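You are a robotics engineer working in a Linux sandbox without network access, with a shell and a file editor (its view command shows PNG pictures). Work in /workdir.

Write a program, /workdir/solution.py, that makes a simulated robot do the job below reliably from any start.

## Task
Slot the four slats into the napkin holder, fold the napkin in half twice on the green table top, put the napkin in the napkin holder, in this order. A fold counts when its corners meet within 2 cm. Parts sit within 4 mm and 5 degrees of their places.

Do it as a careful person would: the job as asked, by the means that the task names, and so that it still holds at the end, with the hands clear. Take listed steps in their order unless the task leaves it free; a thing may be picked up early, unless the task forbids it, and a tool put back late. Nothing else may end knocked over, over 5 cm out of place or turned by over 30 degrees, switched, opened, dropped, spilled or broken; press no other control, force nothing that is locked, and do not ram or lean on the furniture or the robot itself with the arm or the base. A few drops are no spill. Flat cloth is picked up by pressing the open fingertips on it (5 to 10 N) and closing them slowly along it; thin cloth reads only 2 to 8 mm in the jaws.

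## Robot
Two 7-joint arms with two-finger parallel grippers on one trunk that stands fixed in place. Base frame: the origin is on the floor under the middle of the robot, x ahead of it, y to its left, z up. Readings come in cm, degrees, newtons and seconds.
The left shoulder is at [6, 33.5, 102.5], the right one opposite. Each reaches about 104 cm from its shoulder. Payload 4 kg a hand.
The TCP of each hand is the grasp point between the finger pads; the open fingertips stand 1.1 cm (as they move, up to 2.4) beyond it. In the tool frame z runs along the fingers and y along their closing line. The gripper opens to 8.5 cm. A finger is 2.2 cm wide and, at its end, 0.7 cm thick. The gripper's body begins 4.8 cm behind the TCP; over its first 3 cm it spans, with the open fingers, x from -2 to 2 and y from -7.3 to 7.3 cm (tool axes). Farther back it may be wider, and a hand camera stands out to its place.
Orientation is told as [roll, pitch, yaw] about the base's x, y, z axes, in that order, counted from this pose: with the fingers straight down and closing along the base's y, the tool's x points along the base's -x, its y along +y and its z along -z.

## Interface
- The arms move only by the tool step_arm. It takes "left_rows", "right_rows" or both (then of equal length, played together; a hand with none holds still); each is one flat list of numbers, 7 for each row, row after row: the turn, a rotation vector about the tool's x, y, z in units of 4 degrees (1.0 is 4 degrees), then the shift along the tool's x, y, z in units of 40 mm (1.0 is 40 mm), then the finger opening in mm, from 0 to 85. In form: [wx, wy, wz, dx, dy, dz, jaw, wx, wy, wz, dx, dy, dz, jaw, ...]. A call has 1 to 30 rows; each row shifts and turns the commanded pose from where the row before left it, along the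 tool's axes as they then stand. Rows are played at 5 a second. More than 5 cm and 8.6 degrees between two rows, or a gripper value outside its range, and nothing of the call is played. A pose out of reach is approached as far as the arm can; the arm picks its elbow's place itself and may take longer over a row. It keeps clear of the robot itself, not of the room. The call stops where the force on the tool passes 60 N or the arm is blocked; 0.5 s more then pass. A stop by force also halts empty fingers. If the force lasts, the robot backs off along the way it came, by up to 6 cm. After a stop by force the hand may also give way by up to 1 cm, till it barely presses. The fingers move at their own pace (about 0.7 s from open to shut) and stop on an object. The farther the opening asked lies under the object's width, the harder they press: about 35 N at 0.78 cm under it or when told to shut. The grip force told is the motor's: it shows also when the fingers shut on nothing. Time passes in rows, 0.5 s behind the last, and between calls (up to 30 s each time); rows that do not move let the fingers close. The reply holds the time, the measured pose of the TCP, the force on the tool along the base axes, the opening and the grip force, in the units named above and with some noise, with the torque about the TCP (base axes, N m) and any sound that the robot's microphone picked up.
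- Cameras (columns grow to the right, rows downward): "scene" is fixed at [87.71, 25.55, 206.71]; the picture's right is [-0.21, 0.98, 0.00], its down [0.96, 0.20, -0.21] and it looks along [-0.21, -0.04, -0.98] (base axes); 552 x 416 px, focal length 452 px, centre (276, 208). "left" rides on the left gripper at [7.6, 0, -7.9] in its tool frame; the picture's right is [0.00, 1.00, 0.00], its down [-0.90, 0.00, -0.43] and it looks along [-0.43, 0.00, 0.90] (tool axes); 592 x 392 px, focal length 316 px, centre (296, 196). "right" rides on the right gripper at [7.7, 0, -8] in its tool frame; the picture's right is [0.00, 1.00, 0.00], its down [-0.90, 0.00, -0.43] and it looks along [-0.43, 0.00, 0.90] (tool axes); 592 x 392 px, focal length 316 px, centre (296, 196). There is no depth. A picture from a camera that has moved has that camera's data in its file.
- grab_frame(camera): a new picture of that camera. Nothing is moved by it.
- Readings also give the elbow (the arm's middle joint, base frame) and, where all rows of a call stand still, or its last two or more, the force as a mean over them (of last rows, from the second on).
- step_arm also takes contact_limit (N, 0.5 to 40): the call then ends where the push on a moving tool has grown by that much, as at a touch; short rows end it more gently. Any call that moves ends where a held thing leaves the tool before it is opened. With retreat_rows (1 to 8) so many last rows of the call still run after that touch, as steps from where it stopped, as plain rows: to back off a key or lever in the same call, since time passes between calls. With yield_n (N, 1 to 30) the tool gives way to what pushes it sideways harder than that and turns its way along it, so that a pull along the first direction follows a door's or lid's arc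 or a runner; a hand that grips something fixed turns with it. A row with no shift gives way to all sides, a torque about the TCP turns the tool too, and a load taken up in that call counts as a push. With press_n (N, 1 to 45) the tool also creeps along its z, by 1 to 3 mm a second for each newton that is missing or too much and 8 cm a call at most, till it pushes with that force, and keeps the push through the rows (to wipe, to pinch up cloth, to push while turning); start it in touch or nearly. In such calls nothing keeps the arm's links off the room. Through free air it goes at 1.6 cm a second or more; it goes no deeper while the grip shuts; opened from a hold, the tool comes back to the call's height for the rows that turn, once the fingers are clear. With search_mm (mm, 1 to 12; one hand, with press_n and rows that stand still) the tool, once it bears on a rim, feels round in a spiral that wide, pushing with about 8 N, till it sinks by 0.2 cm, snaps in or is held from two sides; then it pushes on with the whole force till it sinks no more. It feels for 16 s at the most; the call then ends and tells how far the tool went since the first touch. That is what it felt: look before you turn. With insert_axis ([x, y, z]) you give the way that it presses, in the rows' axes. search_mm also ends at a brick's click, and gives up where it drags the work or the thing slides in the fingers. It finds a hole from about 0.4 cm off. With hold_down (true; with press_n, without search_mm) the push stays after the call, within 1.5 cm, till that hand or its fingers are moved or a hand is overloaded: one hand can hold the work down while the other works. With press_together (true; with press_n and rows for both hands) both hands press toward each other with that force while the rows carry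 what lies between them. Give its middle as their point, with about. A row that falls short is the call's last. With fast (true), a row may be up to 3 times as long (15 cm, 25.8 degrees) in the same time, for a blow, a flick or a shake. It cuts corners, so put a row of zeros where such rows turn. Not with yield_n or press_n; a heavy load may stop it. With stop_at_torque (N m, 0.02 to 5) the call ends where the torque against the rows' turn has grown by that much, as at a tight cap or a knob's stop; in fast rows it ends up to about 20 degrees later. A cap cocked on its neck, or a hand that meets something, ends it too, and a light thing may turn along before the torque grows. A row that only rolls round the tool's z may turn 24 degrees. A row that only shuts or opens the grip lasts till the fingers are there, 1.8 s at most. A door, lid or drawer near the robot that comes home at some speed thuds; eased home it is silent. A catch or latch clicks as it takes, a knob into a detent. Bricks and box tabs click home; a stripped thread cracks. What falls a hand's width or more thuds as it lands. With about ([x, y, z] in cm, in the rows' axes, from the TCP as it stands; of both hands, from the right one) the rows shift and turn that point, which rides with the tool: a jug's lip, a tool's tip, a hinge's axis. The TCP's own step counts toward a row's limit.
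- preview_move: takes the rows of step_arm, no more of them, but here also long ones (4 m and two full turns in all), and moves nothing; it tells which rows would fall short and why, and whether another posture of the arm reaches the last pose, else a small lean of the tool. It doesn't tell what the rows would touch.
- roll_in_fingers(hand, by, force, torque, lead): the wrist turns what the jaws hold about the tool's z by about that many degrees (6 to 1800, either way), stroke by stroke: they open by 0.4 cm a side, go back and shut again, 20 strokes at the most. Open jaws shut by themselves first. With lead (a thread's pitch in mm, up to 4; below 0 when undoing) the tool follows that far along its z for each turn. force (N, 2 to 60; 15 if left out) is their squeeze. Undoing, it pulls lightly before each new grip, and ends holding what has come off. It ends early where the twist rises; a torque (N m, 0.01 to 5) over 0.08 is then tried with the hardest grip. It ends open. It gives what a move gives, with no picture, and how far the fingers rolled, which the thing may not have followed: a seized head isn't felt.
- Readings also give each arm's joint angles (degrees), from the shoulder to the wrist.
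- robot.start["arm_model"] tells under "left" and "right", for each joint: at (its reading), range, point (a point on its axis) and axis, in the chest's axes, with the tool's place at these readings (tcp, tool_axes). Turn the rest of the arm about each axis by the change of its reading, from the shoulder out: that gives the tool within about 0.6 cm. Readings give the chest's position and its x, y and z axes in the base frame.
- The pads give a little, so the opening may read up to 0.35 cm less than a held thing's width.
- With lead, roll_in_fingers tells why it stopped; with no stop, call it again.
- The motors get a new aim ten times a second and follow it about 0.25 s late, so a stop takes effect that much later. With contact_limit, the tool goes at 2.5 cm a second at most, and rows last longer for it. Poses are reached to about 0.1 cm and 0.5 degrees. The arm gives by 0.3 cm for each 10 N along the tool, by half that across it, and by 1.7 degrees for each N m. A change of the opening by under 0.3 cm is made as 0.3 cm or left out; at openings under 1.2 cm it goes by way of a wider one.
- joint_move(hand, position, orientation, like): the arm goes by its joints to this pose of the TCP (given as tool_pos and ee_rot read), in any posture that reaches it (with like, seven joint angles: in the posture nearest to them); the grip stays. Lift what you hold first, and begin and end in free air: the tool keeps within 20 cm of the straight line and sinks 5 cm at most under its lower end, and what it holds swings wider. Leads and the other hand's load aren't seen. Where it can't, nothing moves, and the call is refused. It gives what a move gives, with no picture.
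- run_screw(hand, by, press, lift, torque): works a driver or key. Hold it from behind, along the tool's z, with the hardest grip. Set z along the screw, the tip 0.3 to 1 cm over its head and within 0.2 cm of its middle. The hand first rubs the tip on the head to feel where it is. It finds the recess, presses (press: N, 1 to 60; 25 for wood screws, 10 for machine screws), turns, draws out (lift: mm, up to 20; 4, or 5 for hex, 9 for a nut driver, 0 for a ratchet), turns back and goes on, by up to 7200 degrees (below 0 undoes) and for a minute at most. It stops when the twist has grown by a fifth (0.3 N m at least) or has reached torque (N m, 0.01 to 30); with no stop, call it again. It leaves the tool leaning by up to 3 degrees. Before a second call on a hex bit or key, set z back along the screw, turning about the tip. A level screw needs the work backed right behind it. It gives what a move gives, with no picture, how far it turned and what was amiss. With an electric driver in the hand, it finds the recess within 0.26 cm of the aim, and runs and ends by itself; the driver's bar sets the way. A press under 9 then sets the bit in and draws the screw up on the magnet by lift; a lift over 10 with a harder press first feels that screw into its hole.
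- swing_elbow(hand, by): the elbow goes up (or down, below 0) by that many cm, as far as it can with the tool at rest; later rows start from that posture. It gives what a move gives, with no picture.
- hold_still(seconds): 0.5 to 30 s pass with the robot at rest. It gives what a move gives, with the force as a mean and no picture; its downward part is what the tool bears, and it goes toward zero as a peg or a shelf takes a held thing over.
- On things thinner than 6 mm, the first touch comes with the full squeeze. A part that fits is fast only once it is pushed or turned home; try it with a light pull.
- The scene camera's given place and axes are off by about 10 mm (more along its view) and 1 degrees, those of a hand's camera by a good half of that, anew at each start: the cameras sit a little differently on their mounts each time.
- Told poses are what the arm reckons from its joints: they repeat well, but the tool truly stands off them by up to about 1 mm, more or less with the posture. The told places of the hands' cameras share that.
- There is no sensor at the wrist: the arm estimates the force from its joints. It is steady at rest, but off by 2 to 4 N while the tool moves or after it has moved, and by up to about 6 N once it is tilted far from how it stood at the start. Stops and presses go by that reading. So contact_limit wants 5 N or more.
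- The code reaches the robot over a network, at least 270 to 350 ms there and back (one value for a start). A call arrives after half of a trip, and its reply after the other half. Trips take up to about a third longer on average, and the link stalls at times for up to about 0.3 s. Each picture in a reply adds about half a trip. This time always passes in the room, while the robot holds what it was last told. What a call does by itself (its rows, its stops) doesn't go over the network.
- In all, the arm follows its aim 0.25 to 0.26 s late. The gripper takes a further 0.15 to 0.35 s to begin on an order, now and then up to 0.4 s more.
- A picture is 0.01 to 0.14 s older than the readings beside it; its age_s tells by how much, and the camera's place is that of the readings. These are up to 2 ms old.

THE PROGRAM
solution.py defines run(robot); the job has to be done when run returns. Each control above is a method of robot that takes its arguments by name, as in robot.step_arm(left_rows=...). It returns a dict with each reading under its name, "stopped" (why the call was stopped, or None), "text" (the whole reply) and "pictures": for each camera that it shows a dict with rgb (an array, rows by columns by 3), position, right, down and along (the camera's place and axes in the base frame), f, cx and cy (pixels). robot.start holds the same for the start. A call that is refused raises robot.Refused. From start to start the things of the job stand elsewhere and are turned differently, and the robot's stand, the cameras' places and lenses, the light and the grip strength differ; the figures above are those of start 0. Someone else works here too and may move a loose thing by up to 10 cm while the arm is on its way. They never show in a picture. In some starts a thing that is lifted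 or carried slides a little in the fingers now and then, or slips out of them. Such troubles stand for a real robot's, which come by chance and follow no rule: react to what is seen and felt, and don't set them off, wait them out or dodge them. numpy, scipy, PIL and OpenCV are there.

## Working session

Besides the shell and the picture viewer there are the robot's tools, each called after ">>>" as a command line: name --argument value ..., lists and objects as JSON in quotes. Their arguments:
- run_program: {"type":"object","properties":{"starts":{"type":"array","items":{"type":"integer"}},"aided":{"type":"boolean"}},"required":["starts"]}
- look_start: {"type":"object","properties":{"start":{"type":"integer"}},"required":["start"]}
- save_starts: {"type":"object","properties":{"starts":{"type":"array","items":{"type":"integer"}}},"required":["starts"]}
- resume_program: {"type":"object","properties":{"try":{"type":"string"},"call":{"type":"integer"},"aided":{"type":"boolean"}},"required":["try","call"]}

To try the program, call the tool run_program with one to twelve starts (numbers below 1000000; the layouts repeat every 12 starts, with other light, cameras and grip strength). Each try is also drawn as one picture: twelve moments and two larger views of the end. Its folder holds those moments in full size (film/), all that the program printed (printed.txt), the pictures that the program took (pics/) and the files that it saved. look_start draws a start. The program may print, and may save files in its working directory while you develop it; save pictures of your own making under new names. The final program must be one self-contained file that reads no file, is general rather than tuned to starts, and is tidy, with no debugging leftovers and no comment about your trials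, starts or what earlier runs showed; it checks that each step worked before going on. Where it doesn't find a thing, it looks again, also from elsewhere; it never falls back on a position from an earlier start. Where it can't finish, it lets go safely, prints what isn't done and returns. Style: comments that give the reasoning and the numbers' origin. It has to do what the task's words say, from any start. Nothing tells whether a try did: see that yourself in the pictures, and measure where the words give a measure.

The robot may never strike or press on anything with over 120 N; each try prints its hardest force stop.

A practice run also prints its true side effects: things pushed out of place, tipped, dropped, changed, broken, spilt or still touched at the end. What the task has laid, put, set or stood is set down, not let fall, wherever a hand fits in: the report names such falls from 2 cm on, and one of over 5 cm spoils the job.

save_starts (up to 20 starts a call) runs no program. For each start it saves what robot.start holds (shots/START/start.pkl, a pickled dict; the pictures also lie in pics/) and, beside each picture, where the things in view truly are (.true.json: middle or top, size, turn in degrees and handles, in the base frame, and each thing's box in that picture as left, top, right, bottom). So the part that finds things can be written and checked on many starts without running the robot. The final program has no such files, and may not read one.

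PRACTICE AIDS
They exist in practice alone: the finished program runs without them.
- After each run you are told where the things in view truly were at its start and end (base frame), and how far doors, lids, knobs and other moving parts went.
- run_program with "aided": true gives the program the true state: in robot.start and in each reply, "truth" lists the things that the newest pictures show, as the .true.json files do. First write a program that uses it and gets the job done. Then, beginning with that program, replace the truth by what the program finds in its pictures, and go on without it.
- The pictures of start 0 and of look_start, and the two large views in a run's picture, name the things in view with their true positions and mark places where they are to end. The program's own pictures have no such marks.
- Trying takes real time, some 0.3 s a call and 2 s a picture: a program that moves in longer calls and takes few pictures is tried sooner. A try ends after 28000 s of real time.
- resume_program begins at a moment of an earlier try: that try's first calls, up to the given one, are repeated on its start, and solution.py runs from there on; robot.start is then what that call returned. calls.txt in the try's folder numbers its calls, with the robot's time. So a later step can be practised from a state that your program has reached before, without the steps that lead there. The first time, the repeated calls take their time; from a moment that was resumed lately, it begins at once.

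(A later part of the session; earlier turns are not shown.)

```bash
cd /workdir; cat src/c_bench.py src/y_run.py
```

```text
# ---------------------------------------------------------------- the workplace

class Bench:
    """The robot at the table: moving about, looking, and what is known of table and holder."""

    def __init__(self, robot):
        self.robot, self.arms = robot, Arms(robot)
        # The mounts' errors as the robot's description gives them.
        self.cameras = {"scene": Camera(1.2, 1.0), "left": Camera(0.5, 0.6), "right": Camera(0.5, 0.6)}
        self.table = self.holder = None
        self.seated = []

    @property
    def level(self):
        """The height of the table top, 1 cm under the holder's floor."""
        return self.holder.place[2] - 1.0

    def go(self, ways, step=4.0):
        """A move through free air."""
        if not self.arms.follow(ways, step):
            raise Mishap("a move was cut short")

    def rest(self, *hands):
        """Before the shoulder and outward: clear of the table, the other arm and the scene camera's view."""
        arms = self.arms
        for hand in hands:
            place = arms.shoulder[hand] + [33, 22 * SIDE[hand], -3]
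            if np.linalg.norm(arms.pose(hand)[0] - place) > 3:
                arms.move(hand, (place, join_axes(50 * SIDE[hand]), 0 if arms.holds(hand) else 8.5))
                arms.reset_posture(hand)
            if np.linalg.norm(arms.pose(hand)[0] - place) > 3:
                self.go({hand: [(place, join_axes(50 * SIDE[hand]))]})

    def rise(self, hand, by, opening=None):
        """Lifts a hand, drawing it towards the shoulder as far as the arm needs for that."""
        place, axes = self.arms.pose(hand)
        inward = unit(azimuth_of(self.arms.shoulder[hand] - place))
        way = [place + UP * by + inward * d for d in range(8)]
        goal = next((p for p in way if self.arms.margin(hand, p, axes) > 0), way[0])
        return self.arms.move(hand, (goal, axes, self.arms.jaw[hand] if opening is None else opening), step=2.0)

    def look(self, camera):
        if camera != "scene":
            self.arms.settle()
        return View(self.cameras[camera], self.robot.grab_frame(camera=camera)["pictures"][camera])

    def look_at(self, hand, target, distance, slant=(0, 0), heading=None):
        """A picture of the target, with the line of sight leaning by `slant`, or as near to that as the arm reaches."""
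        arms = self.arms
        outward = azimuth_of(target - arms.shoulder[hand])
        now = arms.angles(hand, *arms.pose(hand))[0]
        best = math.inf, None
        for extra, turn in itertools.product(range(-20, 61, 4), outward + np.arange(-150, 151, 15)):
            turn = turn if heading is None else heading
            sight = join_axes(turn, *(slant + unit(outward)[:2] * extra))
            axes = np.c_[sight[:, 1], -sight[:, 0], sight[:, 2]] @ CAMERA_AXES.T
            place = target - sight[:, 2] * distance - axes @ CAMERA_PLACE
            # With the fingers near upright, the wrist stays well bent on the way from one view to the next.
            cost = abs(extra) + 0.5 * np.hypot(*split_axes(axes)[1:]) + 0.02 * abs(turn - now)
            if cost < best[0] and arms.margin(hand, place, axes) > 1.5 and place[2] > self.level + 13:
                best = cost, (place, axes, 8.5)
        if best[1]:
            self.rest(OTHER[hand])
            self.go({hand: [best[1]]})
            return self.look(hand)
        raise Mishap("a place cannot be looked at")

    def nearer_hand(self, target):
        return min(HANDS, key=lambda h: apart(target, self.arms.shoulder[h]))

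    def search_holder(self):
        """The scene camera first, then the hand cameras from high up along the table."""
        self.rest(*HANDS)
        # Before anything is measured, the holder is taken to be at desk height, and its size tells the rest.
        level, doubt = (self.holder.place[2], 0.0) if self.table else (75.0, 4.0)
        for hand, ahead, aside in ((None, 0, 0), ("right", 65, 25), ("left", 65, -10), ("left", 65, 20)):
            if hand:
                self.go({hand: [(self.arms.shoulder[hand] + [ahead - 25, aside, 12], join_axes(0, 40), 8.5)]})
            holder = find_holder(self.look(hand or "scene"), level, doubt, self.holder)
            self.rest(*HANDS)
            if holder:
                self.holder = holder
                return
        raise GiveUp("the napkin holder is not to be seen")

    def calibrate(self):
        """Finds the holder, the table's height and the three cameras' true mounts in one fit. Each hand sees the
        holder with four turns of the wrist, which tells a fault of the mount from one in the holder's place."""
        for _ in range(4):
            self.search_holder()
            views = []
            for hand in ("right", "left"):
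                outward = azimuth_of(self.holder.place - self.arms.shoulder[hand])
                for turn, distance in ((-130, 40), (-50, 33), (30, 42), (110, 33)):
                    views.append(self.look_at(hand, self.holder.place, distance, heading=outward + turn * SIDE[hand]))
                    self.holder = find_holder(views[-1], self.holder.place[2], 2.0, self.holder) or self.holder
            for camera in self.cameras.values():
                camera.fix = np.zeros(6)
            holder = fit(self.holder, views, [2, 2, 2, 0, 0, 3], (30, 22, 14, 10, 6, 4, 3, 2, 2),
                         [self.cameras[h] for h in HANDS], [(view, OpenFingers(*view.tool())) for view in views])
            self.rest(*HANDS)
            scene = self.look("scene")
            seen = fit(holder, [scene], np.zeros(6), (16, 12, 8, 5, 3, 2), [self.cameras["scene"]])
            # If the holder was moved meanwhile, some of the views don't agree.
            if holder.support[:len(views)].min() > 0.5 and seen.support[0] > 0.4:
                self.holder = holder
                middle, sides, turn = rectangle(scene.on_level(np.argwhere(grow(scene.table_top(), 2))[:, ::-1], self.level))
                self.table = Thing(middle, turn_z(turn), [([0, 0, -1.5], [*sides / 2, 1.5])])
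                return
        raise GiveUp("the pictures of the holder do not agree")

    def table_cells(self, height, border=0.0, pitch=0.5):
        """A grid over the table, at that height above it."""
        a, b = self.table.boxes[0, 1, :2] + border
        x, y = np.mgrid[-a:a:pitch, -b:b:pitch]
        return self.table.world(np.dstack([x, y, np.full(x.shape, height)]))

    def inside_rim(self, points):
        """How far the points lie from the table's nearest edge."""
        return (self.table.boxes[0, 1, :2] - np.abs(self.table.local(points)[..., :2])).min(-1)

    def inspect_holder(self, hand=None):
        """Measures the holder from above and tells which of its sides have a slat seated. Returns the view."""
        for _ in range(3):
            view = self.look_at(hand or self.nearer_hand(self.holder.place), self.holder.place, 36)
            holder = fit(self.holder, [view], [1, 1, 0, 0, 0, 3])
            if holder.support[0] < 0.6:
                holder = find_holder(view, self.holder.place[2], last=self.holder)
            if not holder:
                self.search_holder()
                continue
            moved = apart(holder.place, self.holder.place)
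            # Seen from the holder's middle, a slat that stands 0.4 cm high shows 1 pixel further out.
            slats = [fit(holder.slot(k), [view], [0.05, 0.03, 0.03, 0, 0, 0], (3, 2)) for k in range(4)]
            self.seated = [k for k in range(4) if slats[k].support[0] > 0.38 and filled_share(slats[k], [view]) > 0.75]
            self.holder = fit(holder.filled(self.seated), [view], [0.3, 0.3, 0, 0, 0, 1], (4, 3, 2))
            if moved < 4:
                return view
        raise Mishap("the holder could not be measured")


# ---------------------------------------------------------------- the job

def run(robot):
    bench = Bench(robot)
    try:
        bench.calibrate()
        Slatting(bench).run()
        bench.rest(*HANDS)
    except (GiveUp, Mishap) as reason:
        print("Not finished:", reason)
```

```bash
cd /workdir; cat src/e_napkin.py
```

```text
# ---------------------------------------------------------------- napkin

X, Y = np.eye(3)[:2]


def line(start, end, pitch):
    """Points from start (left out) to end, one for each row: `pitch` cm a row sets the pace."""
    start, end = np.array(start, float), np.array(end, float)
    return list(np.linspace(start, end, math.ceil(np.linalg.norm(end - start) / pitch) + 1)[1:])


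class Hem:
    """How the two hands hold the napkin's near edge. The fingers lean 33 degrees away from the robot, as far as the
    elbows allow at the rim, and close across the cloth. A hand's lean to the side only turns its pads in their own
    plane; the left one needs that to keep its wrist bent and to leave room for the right one's camera."""
    LEAN = 33
    BITE = np.array([0.3, 0.0, 0.5])  # where the fingertips meet: the lower one just clears the rim on its way there

    def __init__(self, napkin, sides, insets=(1.7, 1.7)):
        self.corners = dict(zip(HANDS, napkin.corners))
        self.middle = napkin.corners[:2].mean(0) * Y
        self.length = self.BITE[0] - napkin.corners[:2, 0].mean()
        self.hanging = napkin.sides[0] - 0.8 - self.length  # the outline's bulges and blur add 0.8 cm
        self.side, self.inset = dict(zip(HANDS, sides)), dict(zip(HANDS, insets))

    def axes(self, hand, lean=LEAN, side=0):
        return turn_by([0, -lean, 0]) @ turn_by([self.side[hand] + side, 0, 0]) @ join_axes(90)

    def offset(self, hand, lean=LEAN):
        slant = abs(math.sin(math.radians(self.side[hand])))
        # The pads, 1.1 cm to either side, keep off the very corner, which droops most and would be doubled over.
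        inset = self.inset[hand] + self.length * slant
        return Y * (self.corners[hand][1] - SIDE[hand] * inset) - self.middle + turn_by([0, -lean, 0]) @ UP * 1.1 * slant


class Folding:
    """Folds the napkin and puts it away. Places are in the rim's frame unless said otherwise."""
    PRESS = 6
    OVERHANG = (1.9, 2.2, 2.3)
    AIM = ({"left": [0.6, -0.2, 0], "right": [0.6, 0.2, 0]}, {"left": [0.2, 0.1, 0], "right": [0.2, 0.3, 0]})

    def __init__(self, bench):
        self.bench, self.arms = bench, bench.arms
        self.rim = Rim(bench.table.world([1 - bench.table.boxes[0, 1, 0], 0, 0]), bench.table.axes)
        self.napkin = None

    def tips(self, point, axes, opening=0.0):
        """The pose that has the fingertips at this point."""
        axes = self.rim.axes @ axes
        return self.rim.world(point) - axes[:, 2] * tip_reach(opening), axes, opening

    def survey(self, spot=None):
        bench, rim = self.bench, self.rim
        for attempt in range(4):
            if spot is None:
                bench.rest(*HANDS)
                points = cloth_points(bench.look("scene"), rim)
                spot = rectangle(points)[0]
            slant = math.degrees(math.atan2(spot[0] - 7, 46))
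            view = bench.look_at("left", rim.world(spot - 7 * Y), 48, rim.axes[:2, 0] * slant, 90)
            if self.napkin is None:
                self.rim = rim = fit(rim, [view], [2, 0, 0, 0, 0, 2], (20, 10, 5, 3, 2))
            points = cloth_points(view, rim)
            if points is not None:
                self.napkin = Outline(points)
                if apart(self.napkin.middle, spot) < 6:
                    return self.napkin
            spot = None if points is None else self.napkin.middle
        raise GiveUp("the napkin is not to be seen")

    def check_unmoved(self):
        """Bare table shows within the outline if the napkin was moved while the hands were on their way."""
        napkin = self.napkin
        inner = napkin.corners + 2.2 * np.array([unit(napkin.turn + a) for a in (-45, 45, 135, -135)])
        ring = np.vstack([line(a, b, 1.0) for a, b in zip(inner, np.roll(inner, 1, axis=0))])
        scene = self.bench.look("scene")
        bare = scene.shows(grow(scene.green, -1), self.rim.world(ring)).mean()
        log("bare", bare)
        if bare > 0.08:
            raise Mishap("the napkin has been moved")

    def lane(self):
        """The middle of the free stretch of table that the napkin lies in."""
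        bench = self.bench
        cells, scene = bench.table_cells(1.0), bench.look("scene")
        taken = scene.shows(grow(grow(scene.wood | scene.red, -1), 1), cells) & (bench.inside_rim(cells) > 2.5)
        taken = self.rim.local(np.vstack([cells[taken], bench.holder.world(CUBE * [12, 12, 0])]))
        taken = taken[taken[:, 0] < 36, 1]
        now = self.napkin.middle[1]
        return max(now + np.arange(-12, 12.1, 0.25), key=lambda y: min(np.abs(taken - y).min(), 20) - 0.01 * y)

    def slide(self, start, end, heading, turn):
        bench, arms = self.bench, self.arms
        bench.go({"left": [self.tips(start + UP * z, join_axes(heading), 8.5) for z in (8, 3)]})
        bench.go({"left": [self.tips(start + UP * 0.5, join_axes(heading), 8.5)]}, 1.0)
        self.check_unmoved()
        arms.grip(["left"], *[8.5] * 6, press_n=self.PRESS)
        depth = arms.pose("left")[0][2] - self.tips(start, join_axes(heading), 8.5)[0][2]
        way = [self.tips(key[:3] + UP * depth, join_axes(heading + key[3] * 5), 8.5)
               for key in line([*start, 0], [*end, turn / 5], 0.8)]
        arms.move("left", *way, way[-1], press_n=self.PRESS)
        bench.go({"left": [self.tips(end + UP * z, join_axes(heading + turn), 8.5) for z in (1.5, 4, 9)]})

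    def to_rim(self, lane, overhang):
        flat = self.napkin
        for _ in range(3):
            left, right = self.napkin.corners[:2]
            edge, turn = (left + right) / 2, azimuth_of(left - right) - 90
            goal = np.array([-overhang, edge[1] + np.clip(lane - edge[1], -2, 2) if flat.sides[0] > 24 else lane, 0])
            self.slide(edge + unit(turn) * 5, goal + 5 * X, turn, -turn)
            napkin = self.survey(self.napkin.middle + goal - edge)
            before, after = flat.corners[2:], napkin.corners[2:]
            turned = turn_z(azimuth_of(after[1] - after[0]) - azimuth_of(before[1] - before[0]))
            carried = (flat.corners[:2] - before.mean(0)) @ turned.T + after.mean(0)
            log("carried", self.rim.world(carried))
            napkin.corners[:2, 0], napkin.sides = carried[:, 0], flat.sides
            if np.abs(carried[:, 0] + overhang).max() < 0.7:
                return
        raise Mishap("the napkin does not come to the table's edge")

    def scoop(self, *how):
        bench, arms, hem = self.bench, self.arms, Hem(self.napkin, *how)

        def pose(hand, x, z, opening):
            """With the lower fingertip that far from the bite."""
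            axes = hem.axes(hand)
            return self.tips(hem.middle + hem.BITE + hem.offset(hand) + [x, 0, z] + axes[:, 1] * opening / 2, axes, opening)

        bench.go({h: [self.tips(hem.middle + hem.offset(h) + [-4, 4 * SIDE[h], 10], hem.axes(h), 8.0)] for h in HANDS})
        self.check_unmoved()
        bench.go({h: [pose(h, -5, 3, 8.0), pose(h, -4, -2.8, 8.0), pose(h, -1.2, -2.8, 8.0)] for h in HANDS}, 2.5)
        self.peek()
        bench.go({h: [pose(h, -1.2 * k, -2.8 * k, 8.0 * k) for k in [*np.linspace(0.92, 0, 12), 0, 0, 0]] for h in HANDS})
        if min(arms.width(h) for h in HANDS) < 0.08:
            raise Mishap("the napkin is not in the fingers")
        return hem

    def peek(self):
        pass

    def bottom_corner(self, hand, expected, outward=-1):
        view = self.bench.look(hand)
        x, y = np.mgrid[-5:5:0.1, -4:4:0.1]
        cells = expected + np.dstack([x, y, 0.1 + 0 * x])
        cloth = view.shows(~view.green & ~view.wood & ~view.red & ~grow(view.dark & ~view.blue, 2), self.rim.world(cells))
        found = patches(grow(grow(cloth & (cells[..., 0] > 0.7), -3), 5) & cloth, 150)
        if not found:
            return None
        cells = cells[found[0]]
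        return np.mean([cells[np.argmax(cells @ [a * outward, b * SIDE[hand], 0])] for a, b in ((1, 0.45), (0.45, 1))], axis=0)

    def fold(self, folds, lane):
        bench, arms, hem = self.bench, self.arms, self.scoop(((-15, 0), (-25, 0))[folds])
        landing = (7.5, 5.5)[folds]

        def carry(keys):
            bench.go({h: [self.tips(key + hem.offset(h), hem.axes(h)) for key in keys] for h in HANDS})

        start, lifted = hem.middle + hem.BITE, hem.middle + [3, 0, 18]
        hung, laid = np.array([[landing - 3.5, lane, hem.hanging + 2], [landing + 18, lane, hem.hanging - 17.65]])
        hover = np.array([landing + hem.length + 4, lane, 4.5])
        carry(line(start, lifted, 2) + line(lifted, hung, 2))
        arms.settle(1.0)
        self.peek()
        carry(line(hung, laid, 1.3))
        carry([laid + (hover - laid) * t + (UP - X) * 2.8 * t * (1 - t) for t in np.linspace(0.1, 1, 10)])
        ways = {}
        for hand in HANDS:
            expected = np.array([landing, lane + hem.corners[hand][1] - hem.middle[1], 0])
            corner = self.bottom_corner(hand, expected)
            log("corner", hand, self.rim.world(expected), corner is not None and self.rim.world(corner))
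            corner = expected if corner is None else corner
            goal = (corner - hem.corners[hand]) * [1, 1, 0] + start + 0.3 * UP + self.AIM[folds][hand]
            ways[hand] = [self.tips(p + hem.offset(hand), hem.axes(hand))
                          for p in [*np.linspace(hover, goal + 1.2 * UP, 6)[1:], goal + 0.6 * UP, goal]]
        bench.go(ways)
        self.peek()
        ways = {}
        for hand in HANDS:
            place, turned = arms.pose(hand)
            ways[hand] = [(place + turned[:, 1] * opening / 2 - self.rim.axes[:, 0] * back + UP * up, turned, opening)
                          for opening, back, up in [(1.6, 0, 0)] * 4 + [(2.6, 1, 0), (3.6, 2, 0), (4.6, 3, 0), (5, 4, 0), (5, 6, 1), (5, 5, 9)]]
        bench.go(ways)
        self.survey(np.array([landing + 8, lane, 0]))

    SIDES2, END_LEAN, AIM2, FAR = (-25, 10), 0, {"left": [0.4, 0, 0], "right": [0.4, 0, 0]}, 16.5

    def fold_over(self):
        bench, arms, hem = self.bench, self.arms, self.scoop(self.SIDES2)
        lane, far = hem.middle[1], self.FAR

        def pose(hand, key):
            lean = key[3] * 5
            tip, axes, _ = self.tips(key[:3] + hem.offset(hand, lean), hem.axes(hand, lean))
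            return tip, axes, 0

        keys = [np.r_[hem.middle + hem.BITE, hem.LEAN / 5]]
        for back, up, lean in ((far + 1, 3, 33), (far + 1.5, hem.hanging - far + 4.5, 20), (17, 14, 12), (14.5, 13, 6), (12, 11.7, 3), (9, 9.7, 0), (6.3, 7, self.END_LEAN)):
            keys += line(keys[-1], [far - back, lane, up, lean / 5], 1.2)
            if back == 17:
                bench.go({h: [pose(h, key) for key in keys[1:]] for h in HANDS})
                keys = keys[-1:]
                self.peek()
        bench.go({h: [pose(h, key) for key in keys[1:]] for h in HANDS})
        ways = {}
        for hand in HANDS:
            expected = np.array([far, hem.corners[hand][1], 0])
            corner = self.bottom_corner(hand, expected, 1)
            log("corner", hand, self.rim.world(expected), corner is not None and self.rim.world(corner))
            corner = expected if corner is None else corner
            goal = np.array([corner[0] - hem.BITE[0] + hem.corners[hand][0], lane + corner[1] - expected[1], 0.9]) + self.AIM2[hand]
            goal = np.r_[goal, self.END_LEAN / 5]
            via = goal + [-1.1, 0, 2.7, 0]
            ways[hand] = [pose(hand, key) for key in [*np.linspace(keys[-1], via, 5)[1:], *np.linspace(via, goal, 5)[1:]]]
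        bench.go(ways)
        self.peek()
        ways = {}
        for hand in HANDS:
            place, turned = arms.pose(hand)
            ways[hand] = [(place - turned[:, 1] * opening / 2 + self.rim.axes[:, 0] * ahead + UP * up, turned, opening)
                          for opening, ahead, up in [(1.6, 0, 0)] * 4 + [(2.6, 0, 0), (3.6, 0, 0), (4.4, 0, 0), (4.4, 0, 0), (4.4, 0.7, 0.4), (4.4, 1.4, 0.8), (4.4, 1.4, 2), (4.4, -2, 7)]]
        bench.go(ways)
        self.survey(np.array([far - 8, lane, 0]))

    SIDES3, INSETS3, LEAN3, BULGE, HINGE, END = (-20, 7), (3.0, 1.7), 10, 1.0, 8.2, -7.8

    def put_away(self):
        bench, arms, holder = self.bench, self.arms, self.bench.holder
        hem = self.scoop(self.SIDES3, self.INSETS3)
        turn = wrap(azimuth_of(holder.axes[:, 0]) + 7, 90) - 7
        far, hanging = unit(turn), hem.hanging

        def poses(keys):
            ways = {h: [] for h in HANDS}
            for hand, (*point, share) in itertools.product(HANDS, keys):
                lean = hem.LEAN + (self.LEAN3 - hem.LEAN) * share
                tip = point + turn_z(turn * share) @ hem.offset(hand, lean)
                axes = turn_z(turn * share) @ hem.axes(hand, lean)
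                outward = unit(azimuth_of(tip - arms.shoulder[hand]))
                for extra in range(40):
                    leaning = turn_by(np.cross(outward, UP) * extra) @ axes
                    pose = tip - leaning[:, 2] * tip_reach(0), leaning, 0
                    if arms.posture(hand, *pose[:2])[0] < 72:
                        break
                ways[hand].append(pose)
            return ways

        start = [*self.rim.world(hem.middle + hem.BITE), 0]
        lifted = [*self.rim.world(hem.middle + [6, 0, hanging + 7.5]), 0]
        over, landed = ([*holder.place + far * self.HINGE + UP * (hanging + z), 1] for z in (6.5, 0.5))
        down = np.array([*holder.place + far * (self.END + hem.length) + UP * 0.8, 1])
        lay = [landed + (down - landed) * t + np.r_[UP - far, 0] * 2 * self.BULGE * t * (1 - t) for t in np.linspace(0, 1, 19)[1:]]
        bench.go(poses(line(start, lifted, 1.8) + line(lifted, over, 1.8)))
        arms.settle(1.0)
        self.peek()
        bench.go(poses(line(over, landed, 1.2) + lay))
        self.peek()
        now = {h: arms.pose(h) for h in HANDS}
        bench.go({h: [(place + axes[:, 1] * 0.4 - axes[:, 2] * up, axes, opening)
                      for opening, up in [(1.6, 0)] * 3 + [(2.6, 0.3), (3.6, 0.6), (3.6, 0.9), (3.6, 1.2), (4.2, 2), (5, 3), (6, 4), (6, 8), (6, 14)]]
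                  for h, (place, axes) in now.items()})

    def run(self):
        self.survey()
        lane = self.lane()
        log("lane", lane, self.rim.place, azimuth_of(self.rim.axes[:, 0]))
        self.to_rim(lane, self.OVERHANG[0])
        self.fold(0, lane)
        self.slide(self.napkin.middle, np.array([17.5, lane - 3, 0]), 90 + self.napkin.turn, -93 - self.napkin.turn)
        self.survey(np.array([17, lane - 3, 0]))
        self.to_rim(20.5 - self.rim.place[1], self.OVERHANG[1])
        self.fold_over()
        self.slide(self.napkin.middle, np.array([13.5, lane, 0]), 90 + self.napkin.turn, -184 - self.napkin.turn)
        self.survey(np.array([13.5, lane, 0]))
        self.to_rim(lane + 2, self.OVERHANG[2])
        self.put_away()
        self.bench.inspect_holder()
```

```bash
cd /workdir; cat src/d_slats.py
```

```text
# ---------------------------------------------------------------- slats

class Grip:
    """The tool's pose in the frame of a slat."""

    def __init__(self, place, axes):
        self.place, self.axes = np.array(place, float), axes

    @classmethod
    def by_faces(cls, tilt):
        """From the top edge, the fingers leaning along the slat. They go as deep as the links behind the pads, which
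        flare 3.2 cm from the tips, allow between slats. The place along the slat leaves its far end 0.7 cm inside the
        picture, whose border is 6.4 degrees ahead of the fingers; near 32 degrees that is the slat's middle."""
        c, s = math.cos(math.radians(tilt)), math.sin(math.radians(tilt))
        height = 2.42 * c + 1.1 * s - (3.2 * c - 0.25 * s)
        axes = join_axes(0, tilt)
        camera = axes @ CAMERA_PLACE
        sight = camera[0] + (camera[2] + height) * math.tan(math.radians(tilt + 5))
        return cls([max(-4.0, 9.65 + 0.7 - sight), 0.0, 2.0 + height], axes)

    @classmethod
    def by_edges(cls, tilt):
        """For a slat that lies on its face: near one end, leaving the middle to the other hand, with the fingertips
        0.2 cm above the underside so as not to catch what it lies on."""
        axes = turn_by([-90, 0, 0]) @ join_axes(0, tilt)
        lowest = axes @ [-1.1 * (tilt > 0), 0, tip_reach(4.0)]
        return cls(np.array([5.5, -0.45 + 0.2, 0.0]) - lowest * [0.5, 1, 0], axes)

    @classmethod
    def between(cls, tool, slat):
        return cls(slat.local(tool[0]), slat.axes.T @ tool[1])

    def tool(self, slat, *opening):
        return (slat.world(self.place), slat.axes @ self.axes, *opening)

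    def slat(self, tool):
        axes = tool[1] @ self.axes.T
        return Slat(tool[0] - axes @ self.place, axes)


def raised(slat, by, direction=UP):
    return Slat(slat.place + direction * by, slat.axes)


class Slatting:
    """Brings the slats into the holder, one at a time, each time starting from what is seen."""
    TILTS = sorted(range(8, 54, 2), key=lambda tilt: abs(tilt - 31))
    CARRY = 7.0  # of the slat's lowest corner over the table: 2 cm clear of seated slats, and a short fall if it slips

    def __init__(self, bench):
        self.bench, self.arms = bench, bench.arms
        self.grips = {}  # how each hand last took a slat

    def run(self):
        bench, hand = self.bench, None
        for _ in range(24):
            try:
                view = bench.inspect_holder(hand)
                if len(bench.seated) == 4:
                    return
                hand = self.next_slat(view)
            except Mishap:
                hand = None
                self.let_go()
        raise GiveUp("not all four slats are in the holder")

    # -- finding

    def loose_spots(self, views):
        """Places with red that is not a seated slat, those nearest the holder first, as they may be in the way."""
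        bench = self.bench
        cells, seated = bench.table_cells(2.0, 1.0), [bench.holder.slot(k) for k in bench.seated]
        red = np.any([v.shows(grow(grow(v.red & ~grow(v.cover(seated), 3), -1), 1), cells) for v in views], axis=0)
        spots = [rectangle(cells[patch & red])[0] for patch in patches(grow(red, 5), 1) if (patch & red).sum() > 20]
        return sorted(spots, key=lambda spot: apart(spot, bench.holder.place))

    def next_slat(self, holder_view):
        bench = self.bench
        spots = self.loose_spots([holder_view, bench.look("scene")])
        for attempt in range(3):
            for spot in spots:
                hand = bench.nearer_hand(spot)
                outward = azimuth_of(spot - self.arms.shoulder[hand])
                slants = [unit(outward + turn + 25 * attempt)[:2] * lean for turn, lean in ((65, 38), (-65, 38), (0, 0))]
                views = [bench.look_at(hand, spot, 31, slant) for slant in slants]
                slats = find_slats(views, spot, bench.level, [bench.holder.slot(k) for k in bench.seated])
                if slats:
                    return self.handle(slats)
            # An arm may have hidden them, or they were moved meanwhile.
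            bench.rest(*HANDS)
            spots = self.loose_spots([bench.look("scene")])
        raise GiveUp("a slat is missing")

    # -- planning

    def reaches(self, hand, grip, slat, back=UP, spare=0.8):
        return all(self.arms.margin(hand, *grip.tool(raised(slat, by, back))) > spare for by in (0, 6.5))

    def clearance(self, points, others):
        return min(points[:, 2].min() - self.bench.level, *(thing.distance(points).min() for thing in others))

    def room_for(self, grip, slat, opening, back, others):
        """Whether the open hand can come in along `back`, and the slat be lifted, without touching anything."""
        place, axes = grip.tool(slat)
        points = place + gripper_points(opening) @ axes.T
        return (all(self.clearance(points + back * by, others) > 0.12 for by in (0, 1.5, 3, 5))
                and all(self.clearance(raised(slat, by).world(Slat.body), others) > -0.35 for by in (1, 2)))

    def slots_for(self, hand, grip):
        """The empty sides, each with its direction, in which this hand can seat a slat held that way."""
        bench = self.bench
        return [(k, way) for k in range(4) for way in (1, -1) if k not in bench.seated
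                and self.reaches(hand, grip, bench.holder.slot(k).flipped(way, 1))
                and self.reaches(hand, grip, raised(bench.holder.slot(k).flipped(way, 1).moved([0, 0, 0, 0, -7, 0]), 3), 0 * UP)]

    def direct(self, hand, slat, others):
        """A grip on the slat, and a side that the same hand reaches with it."""
        for tilt, way in itertools.product(self.TILTS, (1, -1)):
            grip, source = Grip.by_faces(tilt), slat.flipped(way, 1)
            if self.reaches(hand, grip, source, source.axes[:, 2]):
                sides = self.slots_for(hand, grip)
                if sides and self.room_for(grip, source, 2.0, source.axes[:, 2], others):
                    return grip, source, sides[0]
        return None

    def free_places(self):
        """Upright poses on clear table, well inside its edges, those nearest the holder first."""
        bench = self.bench
        cells, scene = bench.table_cells(1.0), bench.look("scene")
        taken = scene.shows(grow(grow(scene.wood | scene.red, -1), 1), cells) & (bench.inside_rim(cells) > 2)
        taken = np.vstack([cells[taken][::3], bench.holder.world(np.mgrid[-12:13:2, -12:13:2, 0:1].reshape(3, -1).T)])
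        middles = bench.table_cells(2.0, -13.0, 4.0).reshape(-1, 3)
        for middle in sorted(middles, key=lambda p: apart(p, bench.holder.place))[:90]:
            for turn in range(0, 360, 30):
                slat = Slat(middle, turn_z(turn))
                if slat.distance(taken).min() > 7 and bench.inside_rim(slat.world(CUBE * Slat.boxes[0, 1])).min() > 6:
                    yield slat

    def stand_for(self, hand, grip, places):
        """Where this hand can stand the slat so that a hand can take it on to an empty side."""
        useful = [(h, Grip.by_faces(t)) for h in HANDS for t in self.TILTS[::2] if self.slots_for(h, Grip.by_faces(t))]
        for place in places:
            if self.reaches(hand, grip, place) and any(
                    self.reaches(h, g, place.flipped(way, 1)) for h, g in useful for way in (1, -1)):
                return place
        return None

    def handle(self, slats):
        """Takes one of the slats a step on: into a side, to where the other hand reaches it, or back on its edge."""
        bench = self.bench
        slats = [s.flipped(1, 1 if s.axes[2, 2] > 0 else -1) for s in slats]
        # Whatever lies on top goes first; of a row, the one that is nearest the robot.
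        slats.sort(key=lambda s: (-round(s.place[2] - bench.level - 2.6), s.place[0]))
        jobs = [(s, [bench.holder] + [o for o in slats if o is not s]) for s in slats]
        on_edge = [job for job in jobs if job[0].axes[2, 2] > 0.75]
        for (slat, others), hand in itertools.product(on_edge, HANDS):
            plan = self.direct(hand, slat, others)
            if plan:
                grip = self.take(hand, *plan[:2], 2.0)
                self.seat(hand, grip, *plan[2])
                return hand
        places = list(self.free_places())
        for (slat, others), hand, tilt, way in itertools.product(on_edge, HANDS, self.TILTS, (1, -1)):
            grip, source = Grip.by_faces(tilt), slat.flipped(way, 1)
            if self.reaches(hand, grip, source) and self.room_for(grip, source, 2.0, source.axes[:, 2], others):
                place = self.stand_for(hand, grip, places)
                if place:
                    self.stand(hand, self.take(hand, grip, source, 2.0), place)
                    return None
        for slat, others in jobs:
            plan = self.edge_grip(slat, others)
            if plan:
                return self.turn_up(*plan, places)
        self.shift(*jobs[0])
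        return None

    def edge_grip(self, slat, others):
        if abs(slat.axes[2, 1]) < 0.55:
            return None
        for tilt, opening, way, hand in itertools.product((0, 10, 20, 30), (5.6, 4.7), (1, -1), HANDS):
            grip, source = Grip.by_edges(tilt), slat.flipped(way, way if slat.axes[2, 1] > 0 else -way)
            if self.reaches(hand, grip, source) and self.room_for(grip, source, opening, source.axes[:, 1], others):
                return hand, grip, source, opening
        return None

    # -- doing

    def close_on(self, hand, grip, slat, opening, freedom):
        """Comes over the slat, measures it once more from there, and grips it. Returns the grip as it came out."""
        bench, arms = self.bench, self.arms
        back = slat.axes[:, 1 if opening > 3 else 2]
        bench.go({hand: [grip.tool(raised(slat, 6.5, back), 6.5)]})
        view = bench.look(hand)
        slat = fit(slat, [view], freedom, (10, 6, 4, 3, 2))
        if slat.support[0] < 0.4 or filled_share(slat, [view]) < 0.85:
            raise Mishap("the slat is no longer where it was")
        bench.go({hand: [grip.tool(raised(slat, by, back), opening) for by in (6.0, 4.0, 3.7, 3.7)]})
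        if not arms.move(hand, grip.tool(slat, opening), step=0.8, contact_limit=9):
            raise Mishap("the fingers met something")
        thickness = 4.0 if opening > 3 else 0.9
        arms.grip([hand], thickness + 0.4, 0, 0)
        if not thickness - 0.45 < arms.width(hand) < thickness + 0.3:
            raise Mishap("the slat is not in the fingers")
        # The pads centre the slat and turn it square to themselves; along them it stays as it lay.
        found = Grip.between(arms.pose(hand), slat)
        closing = np.abs(grip.axes[:, 1]).round()
        turn = Rotation.from_matrix(found.axes @ grip.axes.T).as_rotvec(degrees=True)
        self.grips[hand] = Grip(found.place * (1 - closing), turn_by(turn * closing) @ grip.axes)
        return self.grips[hand]

    def take(self, hand, grip, slat, opening):
        bench = self.bench
        bench.rest(OTHER[hand])
        if self.arms.pose(hand)[0][2] < bench.level + 13:
            bench.rise(hand, 6)
        grip = self.close_on(hand, grip, slat, opening, [0.4, 0.2, 0.15, 1, 1, 1])
        bench.rise(hand, max(3.5, bench.level + self.CARRY - slat.lowest()))
        self.check_held(hand)
        return grip

    def check_held(self, hand):
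        if self.arms.width(hand) < 0.45:
            raise Mishap("the slat slipped out")

    def carry(self, hand, grip, goal):
        """Over everything on the table, and bowed away from its near edge, beyond which a slat could not be saved."""
        bench, arms = self.bench, self.arms
        start, end, way = arms.pose(hand), grip.tool(goal), []
        count = int(max(apart(start[0], end[0]) / 3.6, abs(arms.angles(hand, *start) - arms.angles(hand, *end)).sum() / 7)) + 2
        for share in np.linspace(0, 1, count + 1)[1:-1]:
            place, axes = arms.between(hand, start, end, share)
            bow = min(1.0, 4 * share, 4 - 4 * share) * max(0.0, 14 - bench.inside_rim(place))
            place = place + bench.table.axes[:, 0] * bow * min(1.0, apart(start[0], end[0]) / 30)
            place = place + UP * max(0.0, bench.level + self.CARRY - grip.slat((place, axes)).lowest())
            inward = unit(azimuth_of(arms.shoulder[hand] - place))
            way.append((place + inward * max(0.0, arms.posture(hand, place, axes)[0] - 72.6), axes))
        whole = arms.follow({hand: way + [end]}, 4.6)
        self.check_held(hand)
        if not whole:
            raise Mishap("the slat could not be carried there")

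    def seat(self, hand, grip, side, way):
        """The slots taper by 2 mm on each side, but lengthwise there is 1 mm of play and no lead-in. So the near end
        goes in first, 3 mm short of its post; it is slid up to the post, which puts the far end right, and the far end
        is then lowered."""
        bench, arms = self.bench, self.arms
        self.carry(hand, grip, raised(bench.holder.slot(side).flipped(way, 1), bench.level + self.CARRY - bench.holder.place[2]))
        view = bench.look(hand)
        self.check_held(hand)
        expected = grip.slat(view.tool())
        held = fit(expected, [view], [0.4, 0.1, 0.3, 0, 1, 0.3], (14, 9, 5, 3, 2))
        hidden = grow(view.cover([held]) | view.dark, 1)
        holder = fit(bench.holder, [view], [0.12, 0.12, 0, 0, 0, 0.15], (4, 3, 2), hidden=hidden)
        if holder.support[0] < 0.35:
            raise Mishap("the holder is no longer where it was")
        if held.support[0] < 0.4 or np.linalg.norm(held.place - expected.place) > 1.0:
            raise Mishap("the slat has slid in the fingers")
        seen, slot = Grip.between(view.tool(), held), holder.slot(side).flipped(way, 1)

        def pose(short, height, pitch):
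            """The near lower corner so far from the slot's end and above its floor."""
            axes = slot.axes @ turn_by([0, -pitch, 0])
            corner = slot.world([short - Holder.SLOT_END, 0, height - 2.0])
            return seen.tool(Slat(corner + axes @ [9.65, 0, 2.0], axes))

        bench.go({hand: [pose(0.4, 5.0, 7), pose(0.4, 4.0, 7)]}, 1.5)
        # The end's face leans over the post by 1.1 cm x tan(pitch); 1 mm more makes sure of the touch.
        way_in = [pose(0.4, 2.1, 7)] * 2 + [pose(0.02 * pitch - 0.1, 2.1, pitch) for pitch in (7, 7, 5.5, 4, 2.5, 1, 0)]
        arms.move(hand, *way_in, pose(0.0, -0.5, 0), step=0.45, contact_limit=9)
        self.check_held(hand)
        if arms.pose(hand)[0][2] - pose(0, 0, 0)[0][2] > 1.0:
            raise Mishap("the slat does not go in")
        self.release(hand)

    def release(self, hand):
        self.arms.grip([hand], *(self.arms.width(hand) + more for more in (0.6, 1.5, 1.5)))
        self.bench.rise(hand, 4)
        self.bench.rise(hand, 6, 6.0)

    def stand(self, hand, grip, place):
        self.carry(hand, grip, raised(place, self.CARRY))
        self.arms.move(hand, grip.tool(raised(place, 2.2)), step=2.0)
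        # A push levels a slat that has turned in the fingers.
        self.arms.move(hand, grip.tool(raised(place, -0.4)), step=0.45, contact_limit=8)
        self.release(hand)

    def turn_up(self, hand, grip, slat, opening, places):
        """A slat that lies on its face is lifted by its edges and rolled by 45 degrees; the other hand, leaning 45
        degrees the other way, takes it by its faces."""
        bench, arms, taker = self.bench, self.arms, OTHER[hand]
        grips = sorted((Grip.by_faces(t) for t in self.TILTS if t > 22), key=lambda g: not self.slots_for(taker, g))
        # Both arms reach best midway between the shoulders; 12 cm up, the leaning hands clear a filled holder.
        middle = (arms.shoulder["left"] + arms.shoulder["right"]) / 2
        meetings = sorted(bench.table_cells(12.0, -15.0, 3.0).reshape(-1, 3), key=lambda p: apart(p, middle + [62, 12, 0]))
        for second, meeting, turn in itertools.product(grips, meetings[:40], (0, 15, -15)):
            offered = Slat(meeting, turn_z(turn) @ turn_by([90 - 45 * SIDE[hand], 0, 0]))
            taken = offered.flipped(1, SIDE[hand])
            if (self.reaches(hand, grip, offered, offered.axes[:, 1], 2.5)
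                    and self.reaches(taker, second, taken, 2 * taken.axes[:, 2], 2.5)):
                break
        else:
            raise GiveUp("there is no room to turn a slat upright")
        grip = self.take(hand, grip, slat, opening)
        self.carry(hand, grip, offered)
        taken = grip.slat(arms.pose(hand)).flipped(1, SIDE[hand])
        bench.go({taker: [second.tool(raised(taken, 13, taken.axes[:, 2]), 6.5)]})
        self.check_held(hand)
        second = self.close_on(taker, second, taken, 2.6, [0.5, 0.5, 0.1, 1, 0.5, 5])
        place, axes = arms.pose(hand)
        arms.grip([hand], 4.8, 5.8, 5.8)
        bench.go({hand: [(place + offered.axes[:, 1] * by, axes) for by in (2.5, 6.5)]}, 2.0)
        bench.rest(hand)
        sides = self.slots_for(taker, second)
        if sides:
            self.seat(taker, second, *sides[0])
            return taker
        self.stand(taker, second, self.stand_for(taker, second, places) or places[0])
        return None

    def shift(self, slat, others):
        """Where no finger fits beside the slat, a fingertip pressed on it draws it to where one does."""
        bench, arms = self.bench, self.arms
        hand = bench.nearer_hand(slat.place)
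        shifts = [unit(a) * d for d in (2.5, 5) for a in range(0, 360, 30)]
        room = [self.clearance(slat.world(Slat.body) + s + 0.3 * UP, others) + bool(self.edge_grip(raised(slat, 1, s), others))
                for s in shifts]
        shift, top = shifts[int(np.argmax(room))], slat.world(Slat.body)[np.abs(Slat.body[:, 0]) < 1]
        top = top[top[:, 2] > top[:, 2].max() - 0.3].mean(0) + 0.2 * UP
        outward = azimuth_of(top - arms.shoulder[hand])
        for tilt in range(0, 50, 5):
            axes = join_axes(outward, *unit(outward)[:2] * tilt)
            place = top - axes[:, 2] * tip_reach(0) + UP * 1.1 * abs(axes[2, 0])
            if min(arms.margin(hand, place + p, axes) for p in (shift, 8 * UP)) > 1:
                break
        bench.rest(OTHER[hand])
        bench.go({hand: [(place + 8 * UP, axes, 0), (place + 1.5 * UP, axes, 0)]})
        arms.move(hand, (place - 0.8 * UP, axes), step=0.45, contact_limit=6)
        arms.move(hand, (arms.pose(hand)[0] + shift, axes), step=0.5, press_n=5)
        bench.rise(hand, 10)

    def let_go(self):
        """After a mishap: the hands come up, and a slat still held is set down on clear table."""
        bench, arms = self.bench, self.arms
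        for hand in HANDS:
            height = arms.pose(hand)[0][2] - bench.level
            if height < 11:
                bench.rise(hand, 12 - height, 0 if arms.holds(hand) else max(arms.jaw[hand], 1.6))
        for hand in sorted(HANDS, key=arms.holds):
            for _ in range(3):
                try:
                    if arms.holds(hand):
                        self.set_down(hand)
                    bench.rest(hand)
                    break
                except Mishap:
                    bench.rise(hand, bench.level + 24 - arms.pose(hand)[0][2])
                    arms.reset_posture(hand)
            if arms.holds(hand):
                raise GiveUp("a slat cannot be set down")

    def set_down(self, hand):
        grip, places = self.grips[hand], list(self.free_places())
        if self.arms.width(hand) > 3:
            places = [Slat(p.place - 1.55 * UP, p.axes @ turn_by([90, 0, 0])) for p in places]
        now = grip.slat(self.arms.pose(hand)).axes[:, 0]
        places.sort(key=lambda p: p.axes[:, 0] @ now < 0.4)
        place = next((p for p in places if self.reaches(hand, grip, p)), None)
        if not place:
            raise Mishap("there is no room to set a slat down")
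        self.stand(hand, grip, place)
```

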